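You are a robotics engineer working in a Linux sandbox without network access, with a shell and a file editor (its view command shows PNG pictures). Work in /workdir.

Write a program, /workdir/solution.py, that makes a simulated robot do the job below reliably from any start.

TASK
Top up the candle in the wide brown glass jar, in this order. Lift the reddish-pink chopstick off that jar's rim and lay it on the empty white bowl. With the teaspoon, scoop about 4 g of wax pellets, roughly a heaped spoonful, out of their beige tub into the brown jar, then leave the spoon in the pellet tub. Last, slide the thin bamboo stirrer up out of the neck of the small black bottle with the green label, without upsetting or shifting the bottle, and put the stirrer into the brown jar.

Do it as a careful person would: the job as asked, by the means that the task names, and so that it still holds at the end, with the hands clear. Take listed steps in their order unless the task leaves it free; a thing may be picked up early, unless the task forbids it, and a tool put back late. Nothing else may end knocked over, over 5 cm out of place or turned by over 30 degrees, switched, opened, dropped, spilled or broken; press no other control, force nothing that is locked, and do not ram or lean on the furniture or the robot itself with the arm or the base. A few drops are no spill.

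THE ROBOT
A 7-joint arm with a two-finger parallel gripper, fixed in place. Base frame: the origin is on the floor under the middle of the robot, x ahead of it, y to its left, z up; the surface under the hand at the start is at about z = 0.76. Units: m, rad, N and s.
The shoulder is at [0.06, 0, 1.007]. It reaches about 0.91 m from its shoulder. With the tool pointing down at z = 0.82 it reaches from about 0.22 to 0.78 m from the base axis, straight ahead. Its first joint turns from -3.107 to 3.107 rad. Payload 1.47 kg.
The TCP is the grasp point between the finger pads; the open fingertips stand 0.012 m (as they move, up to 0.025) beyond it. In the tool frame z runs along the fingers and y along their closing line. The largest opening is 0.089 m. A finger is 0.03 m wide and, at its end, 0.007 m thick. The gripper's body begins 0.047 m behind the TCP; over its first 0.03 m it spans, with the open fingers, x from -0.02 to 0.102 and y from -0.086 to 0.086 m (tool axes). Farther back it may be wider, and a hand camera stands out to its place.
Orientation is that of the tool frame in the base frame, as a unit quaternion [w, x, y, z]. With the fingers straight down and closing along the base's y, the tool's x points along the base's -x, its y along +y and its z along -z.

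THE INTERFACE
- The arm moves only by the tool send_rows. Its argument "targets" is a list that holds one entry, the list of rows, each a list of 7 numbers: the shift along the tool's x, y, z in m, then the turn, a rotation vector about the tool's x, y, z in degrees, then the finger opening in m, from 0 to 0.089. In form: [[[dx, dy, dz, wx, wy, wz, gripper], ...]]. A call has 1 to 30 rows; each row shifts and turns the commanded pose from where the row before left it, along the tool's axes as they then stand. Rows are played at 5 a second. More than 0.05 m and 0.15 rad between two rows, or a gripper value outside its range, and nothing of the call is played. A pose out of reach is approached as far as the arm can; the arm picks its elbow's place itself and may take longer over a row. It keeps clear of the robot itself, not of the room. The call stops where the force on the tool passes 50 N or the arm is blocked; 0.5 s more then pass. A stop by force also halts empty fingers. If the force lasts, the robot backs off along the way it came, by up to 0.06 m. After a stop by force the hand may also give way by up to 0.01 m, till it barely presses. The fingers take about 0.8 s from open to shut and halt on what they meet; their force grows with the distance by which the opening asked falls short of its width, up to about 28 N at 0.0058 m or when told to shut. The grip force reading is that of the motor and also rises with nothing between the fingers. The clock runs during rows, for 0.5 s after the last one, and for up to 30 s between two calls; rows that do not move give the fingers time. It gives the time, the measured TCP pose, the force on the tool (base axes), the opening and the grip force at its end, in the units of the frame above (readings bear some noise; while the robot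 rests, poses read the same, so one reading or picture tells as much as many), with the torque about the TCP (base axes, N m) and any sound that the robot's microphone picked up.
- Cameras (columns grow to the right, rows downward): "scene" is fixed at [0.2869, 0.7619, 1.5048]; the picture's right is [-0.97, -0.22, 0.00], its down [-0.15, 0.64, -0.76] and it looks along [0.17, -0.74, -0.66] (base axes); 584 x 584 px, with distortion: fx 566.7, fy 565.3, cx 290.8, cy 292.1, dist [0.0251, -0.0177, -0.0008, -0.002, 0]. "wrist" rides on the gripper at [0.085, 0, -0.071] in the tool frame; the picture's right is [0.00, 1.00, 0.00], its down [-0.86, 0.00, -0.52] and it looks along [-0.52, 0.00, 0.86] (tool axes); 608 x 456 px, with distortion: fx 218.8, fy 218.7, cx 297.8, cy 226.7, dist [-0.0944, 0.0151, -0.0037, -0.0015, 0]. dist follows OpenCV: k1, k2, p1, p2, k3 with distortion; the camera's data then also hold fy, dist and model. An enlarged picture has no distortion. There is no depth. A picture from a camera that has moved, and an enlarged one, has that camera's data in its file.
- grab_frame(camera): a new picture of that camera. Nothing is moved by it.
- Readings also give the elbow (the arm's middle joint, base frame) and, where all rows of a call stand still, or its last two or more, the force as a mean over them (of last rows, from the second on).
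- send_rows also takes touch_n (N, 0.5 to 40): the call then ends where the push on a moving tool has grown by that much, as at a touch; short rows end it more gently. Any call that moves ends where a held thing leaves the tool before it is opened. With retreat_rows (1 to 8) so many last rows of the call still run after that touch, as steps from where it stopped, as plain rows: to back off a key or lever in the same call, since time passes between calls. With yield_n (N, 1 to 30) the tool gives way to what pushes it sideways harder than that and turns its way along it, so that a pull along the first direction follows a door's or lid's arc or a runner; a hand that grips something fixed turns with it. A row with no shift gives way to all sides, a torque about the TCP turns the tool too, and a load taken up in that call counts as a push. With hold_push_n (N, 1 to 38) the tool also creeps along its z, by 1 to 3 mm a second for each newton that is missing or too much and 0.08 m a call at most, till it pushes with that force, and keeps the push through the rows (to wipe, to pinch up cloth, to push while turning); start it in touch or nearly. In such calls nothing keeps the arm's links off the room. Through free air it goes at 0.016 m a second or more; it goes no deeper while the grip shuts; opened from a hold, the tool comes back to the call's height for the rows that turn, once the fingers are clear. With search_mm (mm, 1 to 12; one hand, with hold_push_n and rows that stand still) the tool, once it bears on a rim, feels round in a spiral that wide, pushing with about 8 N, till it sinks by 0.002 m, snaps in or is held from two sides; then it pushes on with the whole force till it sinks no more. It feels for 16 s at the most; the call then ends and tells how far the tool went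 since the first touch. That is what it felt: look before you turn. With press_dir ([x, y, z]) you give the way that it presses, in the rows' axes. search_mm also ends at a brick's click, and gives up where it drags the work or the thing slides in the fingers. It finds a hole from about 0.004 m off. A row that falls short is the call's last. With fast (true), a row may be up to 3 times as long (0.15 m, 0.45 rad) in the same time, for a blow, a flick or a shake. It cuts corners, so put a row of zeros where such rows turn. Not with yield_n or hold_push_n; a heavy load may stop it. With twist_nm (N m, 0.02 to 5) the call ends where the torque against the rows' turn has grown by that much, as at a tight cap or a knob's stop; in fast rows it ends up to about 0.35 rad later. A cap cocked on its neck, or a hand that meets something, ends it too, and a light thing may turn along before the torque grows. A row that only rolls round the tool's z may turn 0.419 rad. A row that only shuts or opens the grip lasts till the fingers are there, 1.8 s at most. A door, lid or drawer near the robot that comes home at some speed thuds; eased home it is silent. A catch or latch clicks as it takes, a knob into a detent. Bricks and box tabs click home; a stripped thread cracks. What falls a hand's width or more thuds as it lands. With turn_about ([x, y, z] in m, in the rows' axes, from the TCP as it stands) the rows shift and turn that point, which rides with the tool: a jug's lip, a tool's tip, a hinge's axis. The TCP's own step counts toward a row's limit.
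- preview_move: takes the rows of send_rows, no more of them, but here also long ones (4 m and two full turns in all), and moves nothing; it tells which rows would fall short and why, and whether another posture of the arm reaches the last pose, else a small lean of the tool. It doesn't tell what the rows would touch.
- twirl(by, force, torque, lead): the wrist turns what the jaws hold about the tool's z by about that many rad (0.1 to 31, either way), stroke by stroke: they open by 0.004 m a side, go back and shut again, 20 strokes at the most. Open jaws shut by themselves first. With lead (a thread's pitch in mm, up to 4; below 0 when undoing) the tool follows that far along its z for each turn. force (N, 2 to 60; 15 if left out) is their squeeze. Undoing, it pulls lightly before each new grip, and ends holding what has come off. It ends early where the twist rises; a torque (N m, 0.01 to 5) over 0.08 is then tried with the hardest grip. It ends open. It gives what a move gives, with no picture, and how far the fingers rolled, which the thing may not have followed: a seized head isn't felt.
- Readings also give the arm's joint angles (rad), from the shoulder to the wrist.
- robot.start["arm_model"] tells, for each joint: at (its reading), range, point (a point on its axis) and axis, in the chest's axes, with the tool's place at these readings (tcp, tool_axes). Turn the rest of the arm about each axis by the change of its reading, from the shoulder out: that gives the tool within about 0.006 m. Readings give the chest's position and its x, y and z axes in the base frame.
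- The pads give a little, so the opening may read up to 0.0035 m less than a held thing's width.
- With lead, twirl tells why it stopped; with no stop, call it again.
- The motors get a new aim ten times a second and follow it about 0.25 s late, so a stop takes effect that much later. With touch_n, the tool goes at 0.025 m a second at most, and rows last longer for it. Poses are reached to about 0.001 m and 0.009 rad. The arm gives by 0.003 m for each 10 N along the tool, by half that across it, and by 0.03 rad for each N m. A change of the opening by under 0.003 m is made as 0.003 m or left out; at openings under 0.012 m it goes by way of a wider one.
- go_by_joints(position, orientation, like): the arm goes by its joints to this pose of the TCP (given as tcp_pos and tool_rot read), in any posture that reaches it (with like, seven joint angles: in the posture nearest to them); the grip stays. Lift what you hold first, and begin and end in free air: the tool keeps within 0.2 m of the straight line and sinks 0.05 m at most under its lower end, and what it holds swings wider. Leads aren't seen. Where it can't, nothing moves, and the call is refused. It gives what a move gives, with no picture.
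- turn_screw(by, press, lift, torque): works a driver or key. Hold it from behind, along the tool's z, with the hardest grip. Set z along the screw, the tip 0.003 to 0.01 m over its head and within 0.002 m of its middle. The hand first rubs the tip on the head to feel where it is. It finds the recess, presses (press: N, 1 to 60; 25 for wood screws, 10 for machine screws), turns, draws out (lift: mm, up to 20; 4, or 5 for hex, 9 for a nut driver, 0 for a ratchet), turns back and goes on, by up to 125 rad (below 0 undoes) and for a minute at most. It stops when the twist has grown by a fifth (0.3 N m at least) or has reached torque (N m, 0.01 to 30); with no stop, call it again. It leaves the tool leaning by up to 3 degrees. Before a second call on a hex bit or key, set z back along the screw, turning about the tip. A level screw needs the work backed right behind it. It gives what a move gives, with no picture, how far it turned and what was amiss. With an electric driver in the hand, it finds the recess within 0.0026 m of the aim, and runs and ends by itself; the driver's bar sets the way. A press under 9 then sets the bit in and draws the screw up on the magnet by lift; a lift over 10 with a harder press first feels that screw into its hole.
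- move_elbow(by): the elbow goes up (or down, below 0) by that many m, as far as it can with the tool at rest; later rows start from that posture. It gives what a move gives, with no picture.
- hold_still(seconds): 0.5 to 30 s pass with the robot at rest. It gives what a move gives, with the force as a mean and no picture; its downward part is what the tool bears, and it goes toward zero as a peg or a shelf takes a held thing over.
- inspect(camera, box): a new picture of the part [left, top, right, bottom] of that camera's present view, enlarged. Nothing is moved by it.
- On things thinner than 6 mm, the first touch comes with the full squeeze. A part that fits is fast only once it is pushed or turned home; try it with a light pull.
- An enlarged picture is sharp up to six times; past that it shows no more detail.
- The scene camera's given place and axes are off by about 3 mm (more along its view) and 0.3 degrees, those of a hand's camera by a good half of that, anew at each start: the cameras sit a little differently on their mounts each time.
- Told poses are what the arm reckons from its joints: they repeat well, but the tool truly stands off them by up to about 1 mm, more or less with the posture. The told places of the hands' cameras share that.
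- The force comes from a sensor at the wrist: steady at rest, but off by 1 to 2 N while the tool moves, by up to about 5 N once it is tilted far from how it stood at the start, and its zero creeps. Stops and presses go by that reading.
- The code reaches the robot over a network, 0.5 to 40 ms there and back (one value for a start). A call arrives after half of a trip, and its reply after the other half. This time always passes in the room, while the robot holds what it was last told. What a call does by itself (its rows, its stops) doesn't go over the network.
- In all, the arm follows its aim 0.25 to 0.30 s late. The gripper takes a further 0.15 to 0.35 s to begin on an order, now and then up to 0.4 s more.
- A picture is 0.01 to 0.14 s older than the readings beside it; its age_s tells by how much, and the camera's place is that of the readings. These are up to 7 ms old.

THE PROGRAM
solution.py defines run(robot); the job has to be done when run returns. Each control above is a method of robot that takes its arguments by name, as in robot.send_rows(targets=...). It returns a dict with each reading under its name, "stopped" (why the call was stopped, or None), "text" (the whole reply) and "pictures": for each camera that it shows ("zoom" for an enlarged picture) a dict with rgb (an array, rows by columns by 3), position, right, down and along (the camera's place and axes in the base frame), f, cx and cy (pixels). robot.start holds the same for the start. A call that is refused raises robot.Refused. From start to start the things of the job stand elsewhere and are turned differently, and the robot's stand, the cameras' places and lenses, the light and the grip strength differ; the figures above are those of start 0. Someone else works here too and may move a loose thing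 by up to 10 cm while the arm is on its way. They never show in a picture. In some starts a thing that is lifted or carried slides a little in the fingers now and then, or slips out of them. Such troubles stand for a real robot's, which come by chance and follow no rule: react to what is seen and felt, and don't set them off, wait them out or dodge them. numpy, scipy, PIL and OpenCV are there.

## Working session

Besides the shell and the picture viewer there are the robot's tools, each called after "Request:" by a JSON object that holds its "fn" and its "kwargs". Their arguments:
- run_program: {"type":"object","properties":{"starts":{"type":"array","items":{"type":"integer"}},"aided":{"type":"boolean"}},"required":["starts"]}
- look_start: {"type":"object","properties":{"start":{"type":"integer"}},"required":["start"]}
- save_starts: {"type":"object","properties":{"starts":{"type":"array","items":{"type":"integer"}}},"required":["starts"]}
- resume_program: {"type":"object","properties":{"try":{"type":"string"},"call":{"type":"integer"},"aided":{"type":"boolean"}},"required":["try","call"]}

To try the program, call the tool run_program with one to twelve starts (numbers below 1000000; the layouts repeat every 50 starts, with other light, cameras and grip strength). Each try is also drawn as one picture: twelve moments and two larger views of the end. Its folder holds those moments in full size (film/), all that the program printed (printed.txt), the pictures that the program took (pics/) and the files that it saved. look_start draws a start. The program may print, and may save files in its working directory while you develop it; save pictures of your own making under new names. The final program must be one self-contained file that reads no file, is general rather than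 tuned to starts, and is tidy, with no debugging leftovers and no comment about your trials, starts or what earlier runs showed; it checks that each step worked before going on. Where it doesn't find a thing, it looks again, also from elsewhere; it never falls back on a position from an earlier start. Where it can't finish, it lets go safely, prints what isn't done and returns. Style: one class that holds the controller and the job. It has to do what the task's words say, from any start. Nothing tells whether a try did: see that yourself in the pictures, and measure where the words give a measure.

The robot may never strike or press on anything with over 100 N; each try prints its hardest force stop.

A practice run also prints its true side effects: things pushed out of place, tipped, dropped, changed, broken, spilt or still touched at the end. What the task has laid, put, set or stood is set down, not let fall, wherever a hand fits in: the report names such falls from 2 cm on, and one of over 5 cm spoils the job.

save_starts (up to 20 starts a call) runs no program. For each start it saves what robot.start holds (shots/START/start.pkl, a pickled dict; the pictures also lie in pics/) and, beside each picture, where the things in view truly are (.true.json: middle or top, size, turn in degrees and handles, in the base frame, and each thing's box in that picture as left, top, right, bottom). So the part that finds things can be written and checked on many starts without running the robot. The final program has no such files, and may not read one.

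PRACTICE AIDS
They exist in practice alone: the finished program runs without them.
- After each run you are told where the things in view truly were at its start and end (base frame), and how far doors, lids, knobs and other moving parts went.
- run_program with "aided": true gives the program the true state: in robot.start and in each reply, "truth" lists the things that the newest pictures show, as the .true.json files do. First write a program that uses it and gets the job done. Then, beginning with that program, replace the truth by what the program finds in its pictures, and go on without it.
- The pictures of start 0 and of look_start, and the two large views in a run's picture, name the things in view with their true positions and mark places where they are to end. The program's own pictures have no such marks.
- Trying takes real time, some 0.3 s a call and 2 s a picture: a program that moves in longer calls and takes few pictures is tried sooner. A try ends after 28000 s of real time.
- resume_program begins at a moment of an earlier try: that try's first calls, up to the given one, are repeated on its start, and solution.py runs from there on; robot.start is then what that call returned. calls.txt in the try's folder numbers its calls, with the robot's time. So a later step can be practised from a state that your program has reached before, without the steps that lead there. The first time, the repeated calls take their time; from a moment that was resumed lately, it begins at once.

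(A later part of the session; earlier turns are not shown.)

```bash
cd /workdir; cat src/d_job.py src/e_run.py
```

```text
    # ---------------------------------------------------------------- sticks

    def stick_grasps(self, name, holds, spare=()):
        """Yields those of the holds that the hand can come in to."""
        stick = self.sticks[name]
        for hold in holds:
            grasp = stick @ hold
            ready = grasp @ shift(0, 0, -0.06)
            room = self.clearance([ready, grasp], self.hand_points(AJAR), (name, "table", *spare))
            lowest = apply(grasp, self.hand_points(AJAR))[:, 2].min()
            if room > 0.006 and lowest > TABLE - 0.0005 and self.reachable([self.raised(ready), ready, grasp]):
                yield hold

    def pick_stick(self, name, hold, way_out):
        """Takes a stick and draws it away by two shifts, the first one slowly."""
        self.set_grip(AJAR)
        grasp = self.sticks[name] @ hold
        if not self.travel(grasp @ shift(0, 0, -0.06), [grasp] + [shift(way) @ grasp for way in way_out]):
            raise RuntimeError(f"no posture reaches the {name}")
        on_table = apply(grasp, self.hand_points(AJAR))[:, 2].min() < TABLE + 0.003
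        for distance, step in ((0.025, 0.005), (0.008 * on_table, 0.003)):
            self.confirm_stick(name)
            self.creep([self.sticks[name] @ hold @ shift(0, 0, -distance)], step)
        if on_table:
            self.feel_table(self.sticks[name] @ hold)
        self.take(name, hold)
        grasp = self.pose
        self.move([shift(way_out[0]) @ grasp], 0.004)
        self.move([shift(way_out[1]) @ grasp], 0.015)

    def chopstick_places(self, hold):
        """Yields ways of laying the chopstick across the bowl, as the tool's poses."""
        bowl = self.vessels["bowl"]
        middle = np.clip(hold[0, 3] - 0.085, 0.088, 0.127)
        rest = shift(*bowl, RIM["bowl"] + STICKS["chopstick"][1])
        options = []
        for azimuth, spin in product(range(0, 360, 15), range(-75, 76, 15)):
            stick = rest @ turn("z", azimuth) @ shift(-middle, 0, 0) @ turn("x", spin)
            pose = stick @ hold
            tilt = gap(pose, hand(heading(pose[:3, 0])))[1]
            if tilt < 50:
                crowding = (np.linalg.norm(pose[:2, 3] - self.shoulder[:2])
                            - np.linalg.norm(pose[:2, 3] - self.vessels["jar"]))
                options.append((tilt + 0.1 * gap(pose, self.pose)[1] + 400 * crowding, len(options), stick))
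        for _, _, stick in sorted(options):
            pose, over = stick @ hold, shift(UP * 0.07)
            if (self.clearance([stick], self.shape_of("chopstick"), ("bowl", "chopstick")) > 0.03
                    and self.clearance([over @ pose, pose], self.hand_points(0.018), ("chopstick",)) > 0.004
                    and self.reachable([over @ pose, pose])):
                yield pose

    def pick_chopstick(self):
        stick = self.sticks["chopstick"]
        spots = (0.178, 0.19, 0.037) if stick[2, 3] > TABLE + 0.02 else (0.178, 0.037, 0.16, 0.055)
        options = sorted(product(spots, (0, 15, -15, 30, -30, 42, -42), (0, 15, 30), (0, 1)),
                         key=lambda o: abs(o[1]) + 1.2 * o[2] + 25 * spots.index(o[0]) + 100 * o[3])
        holds = []
        for spot, spin, lean, away in options:
            depth = np.clip(TABLE + FINGER_TIP - apply(stick, (spot, 0, 0))[2], 0.015, 0.022)
            holds.append(shift(spot, 0, 0) @ turn("x", spin)
                         @ hand(180 * ((spot > 0.1) != away), lean) @ shift(0, 0, -depth))
        for hold in self.stick_grasps("chopstick", holds):
            if next(self.chopstick_places(hold), None) is not None:
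                grasp = stick @ hold
                lift = max(0.03, TABLE + 0.15 - stick[2, 3])
                if self.reachable([grasp, shift(UP * lift) @ grasp]):
                    return self.pick_stick("chopstick", hold, [UP * 0.012, UP * lift])
        raise RuntimeError("the chopstick can't be reached")

    def carry(self, options):
        """Takes what is held to the first of these lists of poses that the arm can go through."""
        for poses in options:
            level = shift(UP * max(0.0, self.pose[2, 3] - poses[0][2, 3])) @ poses[0]
            if self.follow(self.joints(), [level, *poses]) is not None and self.can_move([level, *poses]):
                self.move([level, poses[0]], 0.02, 5.0)
                return poses
            if self.travel(poses[0], poses[1:]):
                return poses
        raise RuntimeError(f"there is no way to take the {self.held} there")

    def lay_chopstick(self):
        for _ in range(5):
            poses = self.carry([shift(UP * 0.07) @ pose, pose] for pose in self.chopstick_places(self.hold))
            if self.has_moved("bowl"):
                continue
            self.creep([shift(UP * 0.015) @ poses[-1]])
            if self.has_moved("bowl"):
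                self.move(poses[:1])
                continue
            self.touch_down(shift(UP * -0.001) @ poses[-1], 0.0015, 1.0)
            self.sticks["chopstick"] = self.pose @ inverse(self.hold)
            return self.release()
        raise RuntimeError("the chopstick couldn't be lined up with the bowl")

    def chopstick_on_bowl(self):
        ends = apply(self.sticks["chopstick"], self.shape_of("chopstick")[[0, -1]])
        bowl = apply(inverse(self.sticks["chopstick"]), (*self.vessels["bowl"], RIM["bowl"]))
        return abs(bowl[1]) < 0.04 and 0.055 < bowl[0] < 0.16 and np.abs(ends[:, 2] - RIM["bowl"]).max() < 0.015

    def move_chopstick(self):
        if not self.held:
            for name in ("tub", "bowl", "jar"):
                self.find(name)
            self.seen.setdefault("chopstick", self.vessels["jar"])
            self.find("chopstick")
            if self.chopstick_on_bowl():
                return
            self.pick_chopstick()
        self.lay_chopstick()
        self.seen["chopstick"] = self.vessels["bowl"]
        self.find("bowl")
        self.find("chopstick")
        if not self.chopstick_on_bowl():
            raise RuntimeError("the chopstick doesn't lie on the bowl")

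    # ---------------------------------------------------------------- the spoon

    def reach_spoon(self, spot, leans):
        """Brings the fingertips just over the spoon at a spot along it; returns the hold there."""
        for lean in leans:
            heel = 0.016 * np.sin(np.radians(abs(lean)))
            hold = shift(spot, 0, heel - SPOON_BRIM) @ hand(0, lean) @ shift(0, 0, -FINGER_TIP)
            grasp = self.spoon @ hold
            ready = shift(UP * 0.07) @ grasp
            if (self.clearance([ready, grasp], self.hand_points(AJAR), ("table",)) > 0.004
                    and self.travel(ready, [grasp])):
                self.confirm_spoon()
                self.creep([shift(UP * 0.014) @ self.spoon @ hold])
                self.confirm_spoon()
                return hold
        raise RuntimeError("the spoon can't be reached")

    def level_spoon(self):
        """Presses the tail flat: a spoon that was moved may rest on one side of its bowl."""
        self.disturbed = False
        self.set_grip(0.0)
        hold = self.reach_spoon(SPOON_TAIL, (0, 5, 10))
        self.move([shift(UP * -0.004) @ self.spoon @ hold], 0.0015, touch=3.0)
        self.move([shift(UP * 0.03) @ self.pose], 0.004)

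    def pick_spoon(self):
        self.find("spoon")
        if self.disturbed:
            self.level_spoon()
        self.set_grip(AJAR)
        hold = self.reach_spoon(SPOON_GRIP, (5, 0, 10, 15, -5))
        self.feel_table(self.spoon @ hold)
        self.take("spoon", shift(UP * 0.0005) @ hold)
        grasp = self.pose
        self.move([shift(UP * 0.01) @ grasp], 0.004)
        self.move([shift(UP * 0.12) @ grasp], 0.02)
        value, change = self.spoon_in_hand()
        if value < 0.36 or gap(np.eye(4), change)[0] > 0.014 or self.reading["opening"] < 0.005:
            self.touch_down(grasp, 0.004, 3.0)
            self.release()
            raise RuntimeError("the spoon doesn't sit right in the fingers")

    def in_tub(self, azimuth, stations):
        """The spoon's poses at stations (forward of the tub's middle, over its rim, pitch)."""
        tub = shift(*self.vessels["tub"], RIM["tub"]) @ turn("z", azimuth)
        return [tub @ shift(ahead, 0, height) @ turn("y", pitch) for ahead, height, pitch in stations]

    def over_jar(self, azimuth, swing, side, rear):
        """The spoon's poses for tipping it out over the jar's middle, clear above the wick."""
        middle = shift(*self.vessels["jar"], TABLE + WICK[-1][1] + 0.019)
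        stations = ((0, 0), (0.2, 22), (0.5, 48), (0.8, 72), (1, 92))
        return [middle @ turn("z", azimuth + share * swing) @ turn("y", 50 * share - rear) @ turn("x", side * roll)
                @ shift(-0.005, side * 0.005, 0) for share, roll in stations]

    def holding(self, poses):
        return [pose @ self.hold for pose in poses]

    def spoon_routes(self):
        """Yields (azimuth in the tub, way of tipping) that suit the arm, the easiest first."""
        outward = self.outward(self.vessels["jar"])
        tips = [(outward - side * off, -side * swing, side, rear)
                for off, swing, side, rear in product((15, 35, 55, 80), (0, 30), (1, -1), (0, 5, 10))]
        options = sorted(product(tips, (0, 25, -25, 50, -50, 80, -80, 110, -110, 140, -140)),
                         key=lambda o: abs(o[1]) + abs(o[0][1]) + 40 * o[0][3]
                         + 1.5 * abs(abs(o[0][0] + o[0][1] - outward) - 55))
        shape, good = self.hand_points(0.008), {}
        for tip, change in options:
            azimuth = tip[0] + change
            pour, scoop = self.holding(self.over_jar(*tip)), self.holding(self.in_tub(azimuth, SCOOP))
            if tip not in good:
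                good[tip] = self.clearance(pour, shape) > 0.012 and self.reachable(pour)
            if good[tip] and self.clearance(scoop, shape, ("tub",)) > 0.012 and self.reachable(scoop + pour):
                yield azimuth, tip

    def move_spoon(self, poses, step, angle):
        self.move(self.holding(subdivide([self.pose @ inverse(self.hold)] + poses, step, angle)))

    def glide(self, goal):
        """Takes the spoon to a pose, starting and stopping softly."""
        start = self.pose @ inverse(self.hold)
        distance, angle = gap(start, goal)
        shares = np.linspace(0, 1, int(np.clip(max(distance / 0.008, angle / 2.5), 6, 30)) + 1)[1:]
        self.move(self.holding([blend(start, goal, s * s * (3 - 2 * s)) for s in shares]), 0.045, 8.4)

    def scoop(self):
        """Fills the spoon; returns the way of tipping it that the arm can reach from here."""
        for _ in range(6):
            for azimuth, tip in self.spoon_routes():
                route = self.from_beside(self.holding(self.in_tub(azimuth, SCOOP) + self.over_jar(*tip)))
                if self.travel(route[0], route[1:]):
                    break
            else:
                raise RuntimeError("there is no way from the tub to the jar")
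            if self.has_slid() or self.has_moved("tub"):
                continue
            stations = self.in_tub(azimuth, SCOOP)
            self.move_spoon(stations[:2], 0.012, 5.0)
            self.move_spoon(stations[2:], 0.004, 2.5)
            return tip
        raise RuntimeError("the spoon couldn't be lined up with the tub")

    def pour(self, tip):
        for _ in range(5):
            stations = self.over_jar(*tip)
            self.glide(stations[0])
            if not self.has_moved("jar"):
                self.poured = True
                self.move_spoon(stations[1:], 0.01, 3.0)
                self.robot.hold_still(seconds=1.0)
                self.move_spoon(stations[-2::-1], 0.02, 7.0)
                return
        raise RuntimeError("the spoon couldn't be lined up with the jar")

    def add_pellets(self):
        if not self.held:
            self.find("jar")
        if self.poured and self.pellets_in_jar():
            return
        if not self.held:
            self.find("tub")
            self.pick_spoon()
        self.pour(self.scoop())
        if not self.pellets_in_jar():
            raise RuntimeError("too few pellets show in the jar")

    def rest_spoon(self):
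        now = heading((self.pose @ inverse(self.hold))[:3, 0])
        for _ in range(5):
            routes = (self.from_beside(self.holding(self.in_tub(now + change, REST)))
                      for change in sorted(range(-165, 181, 15), key=abs))
            poses = self.carry(route for route in routes if self.reachable(route)
                               and self.clearance(route, self.hand_points(0.018), ("tub",)) > 0.01)
            if self.has_slid() or self.has_moved("tub"):
                continue
            self.move(poses[1:3], 0.012, 5.0)
            self.move(poses[3:], 0.003, 2.0, touch=2.0)
            return self.release()
        raise RuntimeError("the spoon couldn't be lined up with the tub")

    def leave_spoon(self):
        if not self.held:
            if self.leans_in("tub"):
                return
            self.pick_spoon()
        self.rest_spoon()
        if not self.leans_in("tub"):
            raise RuntimeError("the spoon doesn't lean in the tub")

    # ---------------------------------------------------------------- the stirrer

    def stirrer_places(self, hold):
        """Yields ways of standing the stirrer in the jar: beside wick and pellets, leaning toward the rim."""
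        jar = shift(*self.vessels["jar"], TABLE)
        wish = turn("z", self.outward(self.vessels["jar"])) @ hand(0, 35)
        options = []
        for azimuth, bearing in product(range(0, 360, 20), (143, -143, 118, -118)):
            foot = turn("z", azimuth) @ shift(0.03 * turn("z", bearing)[:3, 0])
            covered = np.sum(np.linalg.norm(self.pile - foot[:2, 3], axis=1) < 0.012)
            for spin in range(0, 360, 20):
                lean = turn("y", -60) @ turn("x", spin) @ hold
                options.append((gap(foot @ lean, wish)[1] + min(covered, 40), len(options), foot, lean))
        for _, _, foot, lean in sorted(options)[:320]:
            poses = self.from_beside([jar @ foot @ shift(ahead, 0, height) @ lean
                                      for ahead, height in ((0.024, 0.125), (0.024, 0.08), (0.0, 0.006))])
            if (self.clearance(poses, self.hand_points(0.018), ("stirrer",)) > 0.007
                    and self.reachable([self.raised(poses[0]), *poses])):
                yield poses

    def pick_stirrer(self):
        """Grips the stirrer a little more upright than it leans, which frees it from the neck."""
        leaning = self.sticks["stirrer"]
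        direction = leaning[:3, 0]
        stick = along(leaning[:3, 3], unit(direction + 0.25 * (UP - direction)))
        wish = turn("z", self.outward(stick[:3, 3])) @ hand(0, 35)
        holds = [shift(0.132, 0, 0) @ turn("x", spin) @ hand(0, -lean) @ shift(0, 0, -0.012)
                 for spin, lean in product(range(0, 360, 10), (55, 45, 35, 25))]
        holds = sorted(holds, key=lambda hold: gap(stick @ hold, wish)[1])[:60]
        shown = inverse(leaning) @ stick
        for hold in self.stick_grasps("stirrer", [shown @ hold for hold in holds]):
            grasp = leaning @ hold
            way_out = [stick[:3, 0] * 0.07, stick[:3, 0] * 0.07 + UP * 0.06]
            if (self.reachable([grasp] + [shift(way) @ grasp for way in way_out])
                    and next(self.stirrer_places(inverse(shown) @ hold), None)):
                self.pick_stick("stirrer", hold, way_out)
                self.hold = inverse(shown) @ hold
                return
        raise RuntimeError("the stirrer can't be reached")

    def pick_fallen_stirrer(self):
        stick = self.sticks["stirrer"]
        for frame in (stick, stick @ shift(STICKS["stirrer"][0], 0, 0) @ turn("z", 180)):
            self.sticks["stirrer"] = frame
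            depth = np.clip(TABLE + FINGER_TIP + 0.0015 - apply(frame, (0.13, 0, 0))[2], 0.015, 0.024)
            holds = [shift(0.13, 0, 0) @ turn("x", spin) @ hand(0, -lean) @ shift(0, 0, -depth)
                     for spin, lean in product((0, 20, -20), (25, 15, 5))]
            for hold in self.stick_grasps("stirrer", holds):
                if next(self.stirrer_places(hold), None):
                    return self.pick_stick("stirrer", hold, [UP * 0.012, UP * 0.15])
        raise RuntimeError("the stirrer can't be reached")

    def put_stirrer(self):
        for _ in range(5):
            poses = self.carry(self.stirrer_places(self.hold))
            if self.has_moved("jar"):
                continue
            self.move(poses[1:2], 0.012)
            self.creep(poses[2:3])
            self.touch_down(poses[3], 0.004, 2.0)
            self.sticks["stirrer"] = self.pose @ inverse(self.hold)
            return self.release()
        raise RuntimeError("the stirrer couldn't be lined up with the jar")

    def move_stirrer(self):
        if not self.held:
            if self.bottle is not None and self.leans_in("jar"):
                return
            self.find("jar")
            self.seen.setdefault("stirrer", self.vessels["jar"])
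            self.find("stirrer")
            if self.sticks["stirrer"][2, 0] > 0.9:
                self.pick_stirrer()
            else:
                self.pick_fallen_stirrer()
        self.put_stirrer()
        self.seen["stirrer"] = self.vessels["jar"]
        if not self.leans_in("jar"):
            raise RuntimeError("the stirrer doesn't lean in the jar")

    # ---------------------------------------------------------------- the job

    def back_off(self):
        """Gets clear after a trouble: upward with a thing in the hand, else back along the fingers."""
        if self.held:
            self.retreat(UP * 0.05, 0.005)
        else:
            self.set_grip(AJAR)
            self.retreat(-0.05 * self.pose[:3, 2], 0.01)

    def attempt(self, task, step):
        """Tries a step a few times; tells whether it worked."""
        for count in range(5):
            try:
                if count:
                    self.back_off()
                step()
                return True
            except (RuntimeError, self.robot.Refused) as trouble:
                print(f"Trying to {task}: {trouble}.")
        return False

    def clear_hand(self):
        if self.held:
            self.lay_down()
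        self.rise()

    def run(self):
        steps = [("lay the chopstick on the bowl", self.move_chopstick),
                 ("spoon the pellets into the jar", self.add_pellets),
                 ("leave the spoon in the tub", self.leave_spoon),
                 ("put the stirrer into the jar", self.move_stirrer)]
        while steps and self.attempt(*steps[0]):
            steps.pop(0)
        left = [task for task, _ in steps]
        if not self.attempt("clear the hand", self.clear_hand):
            left.append("clear the hand")
        print("Not done: " + "; ".join(left) + "." if left else "The job is done.")


def run(robot):
    CandleJob(robot).run()
```

```bash
cd /workdir; dev/build.sh src/e_run.py; python3 dev/lint.py; cmp solution.py dev/final_3.py; cat src/c_see.py
```

```text
unused ['__init__']
never read set() undefined attr set()
undefined set()
lines 1435 long [] trailing []
blank [] [78, 145]

    # ---------------------------------------------------------------- looking

    def load_cameras(self, start):
        """Notes where the bench is and, by the open fingers, how far the hand camera is off its told place."""
        scene, wrist = start["pictures"]["scene"], develop(start["pictures"]["wrist"])
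        eye, look = np.array(scene["position"]), np.array(scene["along"])
        self.bench = eye + look * (TABLE - eye[2]) / look[2]
        self.wrist = apply(inverse(self.pose), wrist["position"])
        edges = np.linspace(FINGER_EDGES[:, 0], FINGER_EDGES[:, 1], 12, axis=1) + (0, self.grip / 2, 0)
        edges = np.vstack([edges, edges * (1, -1, 1)])

        def score(errors):
            return match(wrist, apply(self.pose, edges - errors[:, None, None])).mean(-1)

        value, error = peaks(score, lattice(*[np.arange(-0.007, 0.0075, 0.001)] * 3), (0.0006,) * 3)[0]
        self.camera_error = error if value > 0.45 else np.zeros(3)

    def look(self, at_held=False):
        """A picture from the hand camera; the hand and what it holds are left out unless asked for."""
        picture = develop(self.robot.grab_frame(camera="wrist")["pictures"]["wrist"])
        picture["position"] += self.pose[:3, :3] @ self.camera_error
        return picture if at_held else self.blank_hand(picture)

    def blank_hand(self, picture):
        points = self.hand_points(self.reading["opening"])
        fingers = points[(points[:, 2] > -0.07) & (np.abs(points[:, 0]) < 0.02)]
        body = lattice((0.022, -0.03), np.linspace(-0.062, 0.062, 7), (-0.046, -0.065))
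        parts = [body] + [fingers[(side * fingers[:, 1] >= 0) & (low <= fingers[:, 2]) & (fingers[:, 2] <= high)]
                          for side in (1, -1) for low, high in ((-0.025, 0.03), (-0.07, -0.02))]
        if self.held:
            cube = lattice(*[(-0.004, 0.004)] * 3)
            parts.append(apply(inverse(self.hold), self.shape_of(self.held)[:, None] + cube).reshape(-1, 3))
        mask = np.zeros(picture["rgb"].shape[:2], np.uint8)
        for part in parts:
            corners = np.transpose(project(picture, apply(self.measured_pose(), part))).astype(np.int32)
            cv2.fillConvexPoly(mask, cv2.convexHull(corners), 1)
        hidden = cv2.dilate(mask, np.ones((7, 7))) > 0
        picture["colour"][hidden] = picture["edges"][hidden] = np.nan
        return picture

    def view_of(self, point, distance=0.36, slant=0, swing=0):
        """A picture of a point from about this slant, and this swing round from the robot's side."""
        aim = hand(0, 9) @ turn("x", 24 if self.held else 0)
        options = product((0, 10, 20, 32, 45, -10, -20), (0, 20, -20, 40, -40, 70, -70, 100, -100))
        for more, further in sorted(options, key=lambda option: abs(option[0]) + abs(option[1]) / 2):
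            pose = self.raised(shift(point) @ turn("z", self.outward(point) + swing + further)
                               @ turn("y", -slant - more) @ shift(0, 0, distance) @ aim @ shift(-self.wrist))
            joints = next(self.postures(pose), None)
            if joints is not None and joints[3] < 2.85 and self.travel(pose):
                return self.look()
        raise RuntimeError("there is no place to look from")

    def lookouts(self):
        """Yields wide pictures of the bench: the last one taken, then new ones from other places."""
        if self.overview:
            yield self.overview
        for distance, swing in ((0.55, 0), (0.4, 0), (0.55, 40), (0.55, -40), (0.4, 80), (0.4, -80)):
            place = self.shoulder + distance * turn("z", self.outward(self.bench) + swing)[:3, 0]
            self.overview = self.view_of((*place[:2], TABLE), 0.52, 10)
            yield self.overview
            if not swing:
                yield develop(self.robot.grab_frame(camera="scene")["pictures"]["scene"])

    def bottles_in(self, picture, centre, radius):
        """A list of at most one (score, place); a wick in a dark jar must not pass for the stirrer."""
        guesses = patch(centre, radius, 0.003)
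        for vessel in self.vessels.values():
            guesses = guesses[np.linalg.norm(guesses - vessel, axis=1) > 0.075]
        return [top for top in [bottle_in(picture, guesses)] if top[0] > 0.42]

    def leads(self, name):
        """Yields places where a thing may be: where it was last seen, then what wide pictures suggest."""
        if name in self.seen:
            yield self.seen[name]
        for picture in self.lookouts():
            if name in RINGS:
                tops = [top for top in vessels_in(picture, name, self.bench, 0.7, 2) if top[0] > 0.33]
            elif name == "spoon":
                tops = [top for top in spoons_in(picture, self.bench, 0.7, 2) if top[0] > 0.35]
            else:
                tops = self.bottles_in(picture, self.bench, 0.7) if name == "stirrer" else []
                if name == "chopstick" or self.bottle is not None:
                    tops += [(value, ends.mean(0)) for value, ends in
                             sticks_in(picture, name, (*self.bench[:2], TABLE + 0.03), 0.7, 2) if value > 0.4]
            yield from (place[:2] for _, place in tops if self.within_reach(place))

    def find(self, name):
        """Measures where a thing is, from close by."""
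        measure = {"spoon": self.measure_spoon, "chopstick": self.measure_stick,
                   "stirrer": self.measure_stirrer}.get(name, self.measure_vessel)
        if not any(measure(name, place) for place in self.leads(name)):
            raise RuntimeError(f"the {name} can't be found")

    def close_in(self, search, place, enough):
        """Searches from over a place, and again while what turns up is doubtful or far off."""
        for slant, swing in ((0, 0), (10, 30), (20, -30), (0, 0)):
            value, found = search(self.view_of((*place[:2], TABLE), 0.36, slant, swing), place, 0.2)[0]
            if value < enough - 0.1 or not self.within_reach(found):
                break
            if value > enough and np.linalg.norm(found[:2] - place[:2]) < 0.05:
                return found
            place = found
        return None

    def measure_vessel(self, name, lead):
        place = self.close_in(lambda picture, *area: vessels_in(picture, name, *area), lead, 0.36)
        if place is not None:
            self.seen[name] = self.vessels[name] = place
        return place is not None

    def measure_spoon(self, name, lead):
        place = self.close_in(spoons_in, lead, 0.43)
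        if place is not None:
            self.disturbed |= name in self.seen or np.linalg.norm(place[:2] - lead) > 0.025
            self.note_spoon(place)
        return place is not None

    def note_spoon(self, place):
        self.seen["spoon"] = place[:2]
        self.spoon = shift(*place[:2], TABLE + SPOON_BRIM) @ turn("z", place[2])

    def measure_stick(self, name, place):
        """Finds a lying or leaning stick from above, and its height from one side."""
        centre = np.r_[place, TABLE + 0.04]
        first = self.view_of(centre, 0.34)
        tops = [ends for value, ends in sticks_in(first, name, centre, 0.16, 3) if value > 0.25]
        if not tops:
            return False
        swing = (heading(tops[0][1] - tops[0][0]) - self.outward(centre)) % 180 - 90
        second = self.view_of(tops[0].mean(0), 0.34, 30, np.clip(swing, -60, 60))
        length = STICKS[name][0]
        for ends in tops:
            value, ends = triangulate(first, second, name, ends)
            low, high = ends[np.argsort(ends[:, 2])]
            shortfall = length - np.linalg.norm(high - low)
            in_jar = np.linalg.norm(low[:2] - self.vessels["jar"]) < 0.06 and high[2] - low[2] > 0.025
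            if value > 0.4 and -0.02 < shortfall < (0.07 if in_jar else 0.02):
                direction = unit(high - low)
                self.sticks[name] = along(low - direction * shortfall * (1.0 if in_jar else 0.5), direction)
                self.seen[name] = ends.mean(0)[:2]
                return True
        return False

    def measure_stirrer(self, name, place):
        """Finds the stirrer standing in its bottle, from three sides, or else where it has fallen."""
        for _, bottle in self.bottles_in(self.view_of((*place, TABLE + 0.08), 0.3, 42), place, 0.4):
            pictures = [self.view_of((*bottle[:2], TABLE + 0.08), 0.3, 42, swing) for swing in (-40, 0, 40)]
            value, (neck, top) = standing_stirrer(pictures, bottle)
            if value > 0.5:
                direction = unit(top - neck)
                self.sticks[name] = along(neck + direction * (TABLE + 0.004 - neck[2]) / direction[2], direction)
                self.seen[name] = self.bottle = neck[:2] - 0.014 * direction[:2]
                return True
        return self.bottle is not None and self.measure_stick(name, place)

    def confirm_stick(self, name):
        """Makes sure that the stick is still ahead of the fingers, and corrects its place sideways."""
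        picture, stick = self.look(), self.sticks[name]
        if stick[2, 0] > 0.9:
            there = (bottle_looks(picture, patch(self.bottle, 0.004, 0.002)) > 0.25).any()
        else:
            ends, side = apply(stick, self.shape_of(name)[[0, -1]]), self.pose[:3, 1]
            value, offsets = peaks(lambda offsets: ridge(picture, name, ends + offsets[..., None] * side),
                                   lattice(*[np.arange(-0.008, 0.0085, 0.001)] * 2), (0.0005, 0.0005))[0]
            there = value > 0.15
            if there:
                low, high = ends + offsets[:, None] * side
                self.sticks[name] = along(low, high - low)
        if not there:
            raise RuntimeError(f"the {name} was moved")

    def confirm_spoon(self):
        """Makes sure that the spoon is still under the fingers, and corrects its place."""
        before = self.spoon
        value, place = spoon_near(self.look(), np.r_[before[:2, 3], heading(before[:3, 0])])
        self.note_spoon(place)
        distance, angle = gap(before, self.spoon)
        if value < 0.32 or distance > 0.008 or angle > 6:
            raise RuntimeError("the spoon was moved")

    def has_moved(self, name):
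        """Looks at a vessel under the hand, if need be from higher up; tells whether to line up anew."""
        before, start = self.vessels[name], self.pose
        value, place = vessels_in(self.look(), name, before, 0.13)[0]
        if value < 0.38 and (value < 0.1 or np.linalg.norm(place - before) > 0.012):
            self.retreat(UP * 0.1, 0.008)
            value, place = vessels_in(self.look(), name, before, 0.13)[0]
            self.move([start], 0.008)
        if value > 0.1 and np.linalg.norm(place - before) < 0.012:
            return False
        if value > 0.38:
            self.seen[name] = self.vessels[name] = place
        elif self.hidden == (name, self.held):
            return False
        else:
            self.find(name)
            self.hidden = (name, self.held) if np.linalg.norm(self.vessels[name] - before) < 0.012 else None
        return True

    def spoon_in_hand(self):
        """How the empty spoon shows in the fingers, as (score, change to its pose)."""
        return held_spoon(self.look(at_held=True), self.measured_pose() @ inverse(self.hold))

    def has_slid(self):
        """Tells whether the hold on the spoon had to be corrected."""
        value, change = self.spoon_in_hand()
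        distance, angle = gap(np.eye(4), change)
        if value < 0.36 or (distance < 0.003 and angle < 3):
            return False
        self.hold = inverse(change) @ self.hold
        return True

    def pellets_in_jar(self):
        """Tells whether a spoonful has arrived; the area gives its weight only roughly."""
        self.pile = pale_places(self.view_of((*self.vessels["jar"], TABLE), 0.33), self.vessels["jar"])
        return (len(self.pile) - WICK_AREA) / AREA_PER_GRAM > 1.6

    def leans_in(self, vessel):
        """Looks from up to three sides whether the spoon leans in the tub, or the stirrer in the jar."""
        self.find(vessel)
        centre = self.vessels[vessel]
        return any(leans_on_rim(self.view_of((*centre, TABLE), 0.33, slant, swing), vessel, centre) > 0.48
                   for slant, swing in ((0, 0), (12, 50), (12, -50)))

    def bare_places(self):
        """Places around the middle of the bench, those of the evenest colour first."""
        picture = self.view_of((*self.bench[:2], TABLE), 0.52, 10)
        disc = np.vstack([circle(radius, 0, 30) for radius in (0.02, 0.05, 0.08, 0.11)])
        return best(lambda places: -np.ptp(colours(picture, placed(disc, places))[:3], axis=-1).sum(0),
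                    patch(self.bench, 0.35, 0.03), 30)
```

```bash
cd /workdir; for f in aided watch res x11 sim t12 inject lint fake; do echo "#### $f"; cat dev/$f.py; done
```

```text
#### aided

import json, time
NAMES={'amber candle jar':'jar','bamboo stirrer':'stirrer','oil bottle':'bottle','rosewood chopstick':'chopstick','teaspoon':'spoon','wax pellet tub':'tub','weighing bowl':'bowl'}
class Spy:
    """logs calls and truth"""
    def __init__(s,robot):
        s.r=robot; s.start=robot.start; s.Refused=robot.Refused; s.truth={}; s.log=open('log.jsonl','w'); s.n=0; s.refused=0; s.tag=''; s.job=None; s.seen={}; s.was={}; s.note('start',robot.start)
    def note(s,what,rep):
        for t in rep.get('truth') or []:
            if t['name'] in NAMES:
                n=NAMES[t['name']]; old=s.truth.get(n); s.truth[n]=t
                held=s.job.held if s.job else None
                if n==held: s.was[n]=s.n+3
                if old and n!=held and np.linalg.norm(np.subtract(old['centre'],t['centre']))>(0.004 if n in('jar','bowl','tub','bottle') else 0.014) and abs(s.n-s.seen.get(n,-9))<1000 and s.was.get(n,-9)<s.seen.get(n,0):
                    print(f"   [{s.n}] MOVED {n} {old['centre']} {old['yaw']} -> {t['centre']} {t['yaw']} tilt {t['tilt']} tcp {rep.get('tcp_pos')}")
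                s.seen[n]=s.n
        pics={k:{a:(b.tolist() if hasattr(b,'tolist') else b) for a,b in p.items() if a!='rgb'} for k,p in (rep.get('pictures') or {}).items()}
        s.log.write(json.dumps(dict(n=s.n,what=what,tag=s.tag,held=s.job.held if s.job else None,truth=s.truth,fresh=[k for k,v in s.seen.items() if v==s.n],pics=pics,**{k:rep.get(k) for k in ('time_s','tcp_pos','tool_rot','opening','stopped','joint angles','contact_force')}))+'\n'); s.log.flush()
        for k,p in (rep.get('pictures') or {}).items():
            if what!='start': cv2.imwrite(f'v{s.n:03d}_{k}.png',p['rgb'][...,::-1])
    def __getattr__(s,a):
        def f(**kw):
            s.n+=1
            try: rep=getattr(s.r,a)(**kw)
            except s.r.Refused as e:
                s.refused+=1
                if s.refused<3: print(f'   [{s.n}] refused {a}: {str(e)[:200]}')
                raise
            if rep.get('stopped') and 'as was asked' not in rep['stopped']: print(f'   [{s.n}] stopped: {rep["stopped"][:90]}')
            if a=='preview_move' and 'would fall short' in rep: print(f'   [{s.n}] preview: {rep["text"][:200]}')
            s.note(a,rep); s.last=rep; return rep
        return f
#### watch

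_CJ=CandleJob
class Watch(_CJ):
    """unaided job; with aided runs prints errors against the truth"""
    def find(self,name):
        was=self.robot.tag; self.robot.tag='find '+name; n0=self.robot.n; _CJ.find(self,name); self.robot.tag=was
        t=self.robot.truth.get(name); msg=''
        if t:
            c=np.array(t['centre'])
            if name in RINGS: e=self.vessels[name]-c[:2]
            elif name=='spoon': e=apply(self.spoon,(-0.047,0,0))[:2]-c[:2]
            else: e=apply(self.sticks[name],(STICKS[name][0]/2,0,0))-c
            msg=f'err {np.round(e*1000,1)}'
            if np.linalg.norm(e)<0.005 and self.robot.n-n0<=(10 if name in STICKS else 6): return
        if t or self.robot.n-n0>10: print(f'   [{self.robot.n}] find {name} {self.robot.n-n0} calls {msg}')
    def has_moved(self,name):
        self.robot.tag='moved '+name; old=self.vessels[name]; r=_CJ.has_moved(self,name); self.robot.tag=''
        if r: print(f'   [{self.robot.n}] has_moved {name} {np.round((self.vessels[name]-old)*1000)}')
        return r
    def spoon_in_hand(self):
        self.robot.tag='hold spoon'; r=_CJ.spoon_in_hand(self); self.robot.tag=''; return r
    def has_slid(self):
        old=self.hold; r=_CJ.has_slid(self)
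        if r: print(f'   [{self.robot.n}] slid {np.round(gap(old,self.hold),4)}')
        return r
    def confirm_stick(self,name):
        self.robot.tag='confirm '+name; _CJ.confirm_stick(self,name); self.robot.tag=''
    def confirm_spoon(self):
        self.robot.tag='confirm spoon'; _CJ.confirm_spoon(self); self.robot.tag=''
    def leans_in(self,v):
        self.robot.tag='leans '+v; r=_CJ.leans_in(self,v); self.robot.tag=''; return r
    def pellets_in_jar(self):
        self.robot.tag='grams'; r=_CJ.pellets_in_jar(self); self.robot.tag=''; return r
    def level_spoon(self):
        print(f'   [{self.robot.n}] levelling'); _CJ.level_spoon(self)
def _logged(f,label):
    def g(*a):
        r=f(*a); VALUES.append(f'{label}{r:.2f}'); return r
    return g
_pp=pale_places
def pale_places(*a):
    r=_pp(*a); VALUES.append(f'g{(len(r)-WICK_AREA)/AREA_PER_GRAM:.2f}'); return r
VALUES=[]; leans_on_rim=_logged(leans_on_rim,'lean')
_hs=held_spoon
def held_spoon(*a):
    r=_hs(*a); VALUES.append(f'h{r[0]:.2f}'); return r
def run(robot):
    spy=Spy(robot); job=Watch(spy); spy.job=job
    job.run(); print(*VALUES,'calls',spy.n,'cpu',round(time.process_time()))
#### res

import pickle
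def resume(robot,s,cls=CandleJob,held=None):
    st=pickle.load(open(f'/workdir/shots/{s%50}/start.pkl','rb'))
    now=robot.start; spy=Spy(robot); spy.start=st; job=cls(spy); spy.job=job
    job.reading=now; job.pose=job.measured_pose(); job.grip=0.0 if held else AJAR; job.camera_error=np.zeros(3)
    for c in ('scene','wrist'):
        for t in json.load(open(f'/workdir/shots/{s%50}/pics/000_{c}.true.json'))['things']:
            if t['name'] in NAMES: spy.truth.setdefault(NAMES[t['name']],t)
    for n in OUTLINES: job.seen[n]=job.vessels[n]=np.array(spy.truth[n]['centre'][:2])
    if held: job.held='spoon'; job.hold=shift(SPOON_GRIP,0,0.0019-SPOON_BRIM)@hand(0,5)@shift(0,0,-FINGER_TIP)
    return job
def state(job,tag):
    r=job.robot.grab_frame(camera='wrist'); t=job.robot.truth['spoon']
    rel=apply(inverse(job.measured_pose()),t['centre'])
    print(tag,job.reading['time_s'],'open',job.reading['opening'],'F',job.reading['grasp_force'],'rel',np.round(rel*1000,1),'tilt',t['tilt'],'yaw',t['yaw'],t['centre'],job.reading['stopped'])
#### x11
def st(job,tag):
    job.robot.grab_frame(camera='wrist'); t=job.robot.truth['spoon']
    print(tag,'open',job.reading['opening'],'tipz',round(1000*(apply(job.measured_pose(),(0,0,FINGER_TIP))[2]-TABLE),1),'tilt',t['tilt'],'yaw',t['yaw'],t['centre'],t.get('size'),'F',job.reading['contact_force'])
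def run(robot):
    job=resume(robot,20); st(job,'start'); job.seen['spoon']=np.array(job.robot.truth['spoon']['centre'][:2]); job.find('spoon')
    print(np.round(apply(job.spoon,(-0.047,0,0)),4),heading(job.spoon[:3,0]))
    job.set_grip(0.0)
    for spot in (-0.045,-0.10,0.0):
        hold=shift(spot,0,-SPOON_BRIM)@hand(0,0)@shift(0,0,-FINGER_TIP); g=job.spoon@hold
        if spot==-0.045: job.travel(shift(UP*0.05)@g,[g])
        job.move([shift(UP*0.025)@g]); r=job.move([shift(UP*-0.002)@g],0.002,touch=1.5); st(job,f'touch {spot} {r}')
        job.move([shift(UP*0.03)@g],0.005); st(job,'off')
    job.find('spoon')
    job.set_grip(0.016); spot=-0.085
    def at(roll,h): return job.spoon@shift(spot,0,h-SPOON_BRIM)@turn('x',roll)@hand(0,0)@shift(0,0,-FINGER_TIP)
    job.travel(at(30,0.06),[at(30,0.006),at(-40,0.02)]); st(job,'ready')
    job.move([at(30,0.016)],0.006); r=job.move([at(30,-0.002)],0.0015,touch=2.0); st(job,f'table {r}')
    job.move([shift(UP*0.0005)@job.pose]); job.set_grip(0.0); st(job,'shut')
    job.move([shift(UP*0.012)@job.pose],0.003); st(job,'lifted')
    job.move([at(0,0.022),at(-40,0.02)],0.01,5); st(job,'rolled')
    job.move([at(-40,0.008)],0.002,touch=2.0); st(job,'down')
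    job.set_grip(0.016); job.robot.hold_still(seconds=0.5); st(job,'open')
    job.retreat(-0.045*job.pose[:3,2],0.006); st(job,'end')
#### sim
# kinematic dry run of the whole job, perception replaced by the truth
from pv import *
class Bot:
    class Refused(Exception): pass
    def __init__(s,st): s.start=st; s.q=np.array(st['joint angles']); s.log=[]; s.tag=''; s.open=0.089
    def rep(s,stopped=None):
        p=s.j.chain(s.q)[0] if s.p is None else s.p
        return {'tcp_pos':p[:3,3],'tool_rot':np.roll(Rotation.from_matrix(p[:3,:3]).as_quat(),1),'joint angles':s.q,'opening':s.open,'stopped':stopped}
    def go_by_joints(s,position,orientation,like):
        q=np.array(like); s.log.append(('go',s.tag,s.j.post_room(q),min(s.j.post_room(x) for x in np.linspace(s.q,q,12)),q[1],q[2],min(apply(s.j.chain(x)[0],s.j.tool_points())[:,2].min() for x in np.linspace(s.q,q,8)),max(np.degrees(np.arccos(-s.j.chain(x)[0][2,2])) for x in np.linspace(s.q,q,8)),position[2])); s.q=q
        s.p=shift(position); s.p[:3,:3]=Rotation.from_quat(np.roll(orientation,-1)).as_matrix(); return s.rep()
    def preview_move(s,targets): return {}
    def hold_still(s,seconds): return s.rep()
    def send_rows(s,targets,touch_n=None):
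        p=s.j.pose
        for r in targets[0]:
            d=shift(r[:3]); d[:3,:3]=Rotation.from_rotvec(r[3:6],degrees=True).as_matrix(); p=p@d
            q=s.j.solve(p,s.q)
            if q is not None: s.q=q
            s.log.append(('row' if q is not None else 'short',s.tag,s.j.post_room(s.q),1,s.q[1],s.q[2])); s.open=max(r[6],0.007)
        s.p=p; return s.rep()
class Job(CandleJob):
    def look(s,at_held=False): return 1
    def find(s,name):
        L=s.L; s.robot.tag='find '+name
        if s.overview is None: next(s.lookouts())
        c=np.array(L[name]['centre'])
        if name in RINGS: s.view_of((*c[:2],TABLE),0.36); s.vessels[name]=c[:2]
        elif name=='spoon':
            f=shift(*c[:2],0.77)@turn('z',L[name]['yaw']+s.spin)@shift(0.047,0,0); s.view_of((*f[:2,3],TABLE),0.36); s.spoon=f
        elif name=='chopstick':
            if name not in s.sticks: e=true_ends(L,name); s.sticks[name]=along(e[0],e[1]-e[0])
            m=apply(s.sticks[name],(.107,0,0)); s.view_of(m,.34); s.view_of(m,.34,30,np.clip((heading(s.sticks[name][:3,0])-s.outward(m))%180-90,-60,60))
        else:
            s.bottle=np.array(L['bottle']['centre'][:2]); s.view_of((*s.vessels['jar'],TABLE+.08),.3,42); az=[]
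            for sw in (-40,0,40):
                s.view_of((*s.bottle,TABLE+.08),.3,42,sw); az.append(round((heading(s.bottle-apply(s.pose,s.wrist)[:2])-s.outward(s.bottle)+180)%360-180))
            s.msg+=f' views{az}'*int(max(abs(np.subtract(az,(-40,0,40))))>3)
            e=true_ends(L,name); s.sticks[name]=along(e[0],e[1]-e[0])
        s.robot.tag='after '+name
    def confirm_stick(s,n): pass
    def confirm_spoon(s): pass
    def has_moved(s,n): return False
    def spoon_in_hand(s): return 1,np.eye(4)
    def feel_table(s,g): s.move([g])
    def pellets_in_jar(s): s.view_of((*s.vessels['jar'],TABLE),.33); s.pile=np.zeros((1,2)); return True
    def leans_in(s,v): s.find(v); s.view_of((*s.vessels[v],TABLE),.33); return True
def dry(n,spin=0):
    b=Bot(start(n)); j=Job(b); b.j=j; j.L=layout(n); j.msg=''; j.spin=spin; t0=time.time()
    try:
        for step in (j.move_chopstick,j.add_pellets,j.leave_spoon,j.move_stirrer): step()
    except RuntimeError as e: j.msg+=f' FAIL {e}'
    go=[l for l in b.log if l[0]=='go']; rows=[l for l in b.log if l[0]!='go']
    r=min(rows,key=lambda l:l[2]); w=min(go[1:],key=lambda l:l[3])
    print(n,f"go {min(l[2] for l in go):.3f} sweep {w[3]:.3f} x{sum(l[3]<.1 for l in go)} rows {r[2]:.3f} {r[1] if r[2]<.12 else ''} short {sum(l[0]=='short' for l in rows)} j2 {min(l[4] for l in go):.2f} low {min(l[6] for l in go):.2f} tilt {max(l[7] for l in go):.0f} top {max(l[8] for l in go):.2f} n{len(go)} t{time.time()-t0:.0f}{j.msg}",flush=True)
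    return j
if __name__=='__main__':
    for n in eval(sys.argv[1]): dry(n,*map(int,sys.argv[2:]))
#### t12
import sim,pv; from sim import *
import copy,io,contextlib
rng=np.random.default_rng(int(sys.argv[1])); base=sim.layout; S=np.array([.06,0])
near=[n for n in range(50) if min(np.linalg.norm(np.array(base(n)[k]['centre'][:2])-S) for k in('tub','spoon'))<0.34]
print(near); cnt=[0,0,0]
def post(v): 
    pv.POST[:]=v
for it in range(110):
    n=rng.choice(near); L=copy.deepcopy(base(n)); k=rng.choice(['spoon','spoon','tub'])
    d=rng.uniform(.03,.1)*unit(rng.normal(size=2)); c=np.array(L[k]['centre'][:2])+d
    if np.linalg.norm(c-S)<0.21 or min(np.linalg.norm(c-L[o]['centre'][:2]) for o in('jar','tub','bowl','spoon') if o!=k)<0.15: continue
    L[k]['centre'][:2]=c; L['spoon']['yaw']+=rng.uniform(-30,30); sim.layout=lambda n: L; r=[]
    for v in ((-.095,.16),(9,9)):
        post(v)
        with contextlib.redirect_stdout(io.StringIO()): r.append(dry(n).msg)
    cnt[0]+=1; cnt[1]+='FAIL' in r[0]; cnt[2]+='FAIL' in r[1]
    if any('FAIL' in x for x in r): print(n,k,np.round(c,2),round(np.linalg.norm(c-S),2),r,flush=True)
print(cnt)
#### inject

class Inject(Watch):
    done=()
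    def pick_stick(self,name,hold,way_out):
        if name in self.done: return Watch.pick_stick(self,name,hold,way_out)
        self.done+=(name,)
        Watch.pick_stick(self,name,hold,way_out)
        c=np.mean([self.vessels[k] for k in ('jar','tub')],0)
        things=[*self.vessels.values(), np.array(self.robot.truth.get('spoon',{'centre':[9,9]})['centre'][:2])]
        c=max(patch(c,0.1,0.01),key=lambda p:min(np.linalg.norm(p-t) for t in things)-2*max(0,np.linalg.norm(p-self.shoulder[:2])-0.55))
        pose=hand(self.outward(c)+30,20); pts=apply(pose,self.tool_points()); mid=apply(pose@inverse(self.hold),self.shape_of(name)).mean(0)
        self.travel(shift(*(c-mid[:2]),TABLE+0.03-pts[:,2].min())@pose)
        print(f'   [{self.robot.n}] INJECT drop {name}')
        self.held=None; self.set_grip(0.02); self.robot.hold_still(seconds=1); self.held=name; self.set_grip(0.0)
def run(robot):
    spy=Spy(robot); job=Inject(spy); spy.job=job
    job.run(); print(*VALUES,'calls',spy.n,'cpu',round(time.process_time()))
#### lint
import ast,re,builtins
s=open('/workdir/solution.py').read(); t=ast.parse(s)
defs=[n.name for n in ast.walk(t) if isinstance(n,ast.FunctionDef)]+[x.id for n in t.body if isinstance(n,ast.Assign) for x in n.targets]
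print('unused',[d for d in defs if len(re.findall(r'\b'+d+r'\b',s))<2])
attrs={n.attr for n in ast.walk(t) if isinstance(n,ast.Attribute) and isinstance(n.value,ast.Name) and n.value.id=='self' and isinstance(n.ctx,ast.Store)}
loads={n.attr for n in ast.walk(t) if isinstance(n,ast.Attribute) and isinstance(n.value,ast.Name) and n.value.id=='self' and isinstance(n.ctx,ast.Load)}
print('never read',attrs-loads,'undefined attr',loads-attrs-set(defs))
names={n.id for n in ast.walk(t) if isinstance(n,ast.Name) and isinstance(n.ctx,ast.Store)}|set(defs)|{a.arg for a in ast.walk(t) if isinstance(a,ast.arg)}|set(dir(builtins))|{'np','cv2','product','Rotation','CandleJob','trouble'}
print('undefined',{n.id for n in ast.walk(t) if isinstance(n,ast.Name)}-names)
for f in ast.walk(t):
    if isinstance(f,ast.FunctionDef):
        st={n.id for n in ast.walk(f) if isinstance(n,ast.Name) and isinstance(n.ctx,ast.Store)}|{a.arg for a in f.args.args}; ld={n.id for n in ast.walk(f) if isinstance(n,ast.Name) and isinstance(n.ctx,ast.Load)}
        if st-ld-{'_','self'}: print('unused local',f.name,st-ld-{'_','self'})
L=s.split('\n'); print('lines',len(L),'long',[(i+1,len(l)) for i,l in enumerate(L) if len(l)>115],'trailing',[i+1 for i,l in enumerate(L) if l!=l.rstrip()])
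print('blank',[s[:m.start()].count('\n')+2 for m in re.finditer(r'\n\n\n+ |\n\n\n\n',s)],[s[:m.start()].count('\n')+2 for m in re.finditer(r'[^\n]\n\n?(def|class) ',s)])
#### fake
# offline dry run of the planners with a kinematic fake robot
import sys,time,io,contextlib,os
sys.path.insert(0,'/workdir/dev'); from truth import *
src=''.join(open('/workdir/'+f).read() for f in ('src/a_head.py','src/a2_pic.py','src/a3_class.py','src/b_core.py','src/c_see.py','src/d_job.py'))
exec(src)
def dry(s):
    st=start(s); L=layout(s); j=CandleJob(type('R',(),{'start':st})())
    j.vessels={k:np.array(L[k]['centre'][:2]) for k in OUTLINES}; j.bottle=np.array(L['bottle']['centre'][:2])
    t=L['chopstick']; d=turn('z',t['yaw'])[:3,0]; j.sticks['chopstick']=along(t['centre']-d*0.1075,d)
    t=L['stirrer']; d=turn('z',t['yaw'])[:3,:3]@[-np.cos(np.radians(79)),0,np.sin(np.radians(79))]; j.sticks['stirrer']=along(t['centre']-d*0.075,d)
    out=[f'{s:2d}']; tilt=lambda p: round(np.degrees(np.arccos(-p[2,2])))
    def pick(name,hold,ready,way): j.hold=hold; j.pose=way[-1]; j.held=name; out.append(f'{name} s{hold[0,3]:.3f} tilt{tilt(ready)}')
    j.pick_stick=pick
    try:
        t0=time.time(); j.pick_chopstick(); p=next(j.chopstick_places(j.hold)); out.append(f'lay tilt{tilt(p)} rot{gap(p,j.pose)[1]:.0f} t{time.time()-t0:.1f}|'); j.sticks['chopstick']=p@inverse(j.hold); j.held=None
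        sp=L['spoon']; j.spoon=shift(*sp['centre'][:2],0.77)@turn('z',sp['yaw'])@shift(0.047,0,0)
        j.hold=shift(SPOON_GRIP,0,0.0014-SPOON_BRIM)@hand(0,5)@shift(0,0,-FINGER_TIP); g=j.spoon@j.hold
        qs=[q for q in j.postures(j.raised(g)) if j.follow(q,[g]) is not None]
        out.append(f"spoon n{len(qs)} clr{j.clearance([shift(UP*0.07)@g,g],j.hand_points(AJAR),('table',))*1000:.0f}")
        t0=time.time(); az,tip=next(j.spoon_routes()); o=j.outward(j.vessels['jar'])
        out.append(f"az{az-tip[0]:.0f} tip{tip[0]-o:.0f},{tip[1]},{tip[2]} t{time.time()-t0:.1f}|")
        t0=time.time(); j.pick_stirrer(); p=next(j.stirrer_places(j.hold)); out.append(f"put tilt{tilt(p[-1])} rise{np.degrees(np.arcsin((p[-1]@inverse(j.hold))[2,0])):.0f} t{time.time()-t0:.1f}")
    except (RuntimeError,StopIteration) as e: out.append('FAIL '+repr(e))
    print(*out,flush=True)
    return j
for s in map(int,sys.argv[1:]): j=dry(s)
print('scoop clr',[round(j.clearance(j.holding(j.in_tub(0,SCOOP[k:k+2])),j.hand_points(0.008),('jar','bowl'))*1000,1) for k in range(9)]) if 0 else None
```

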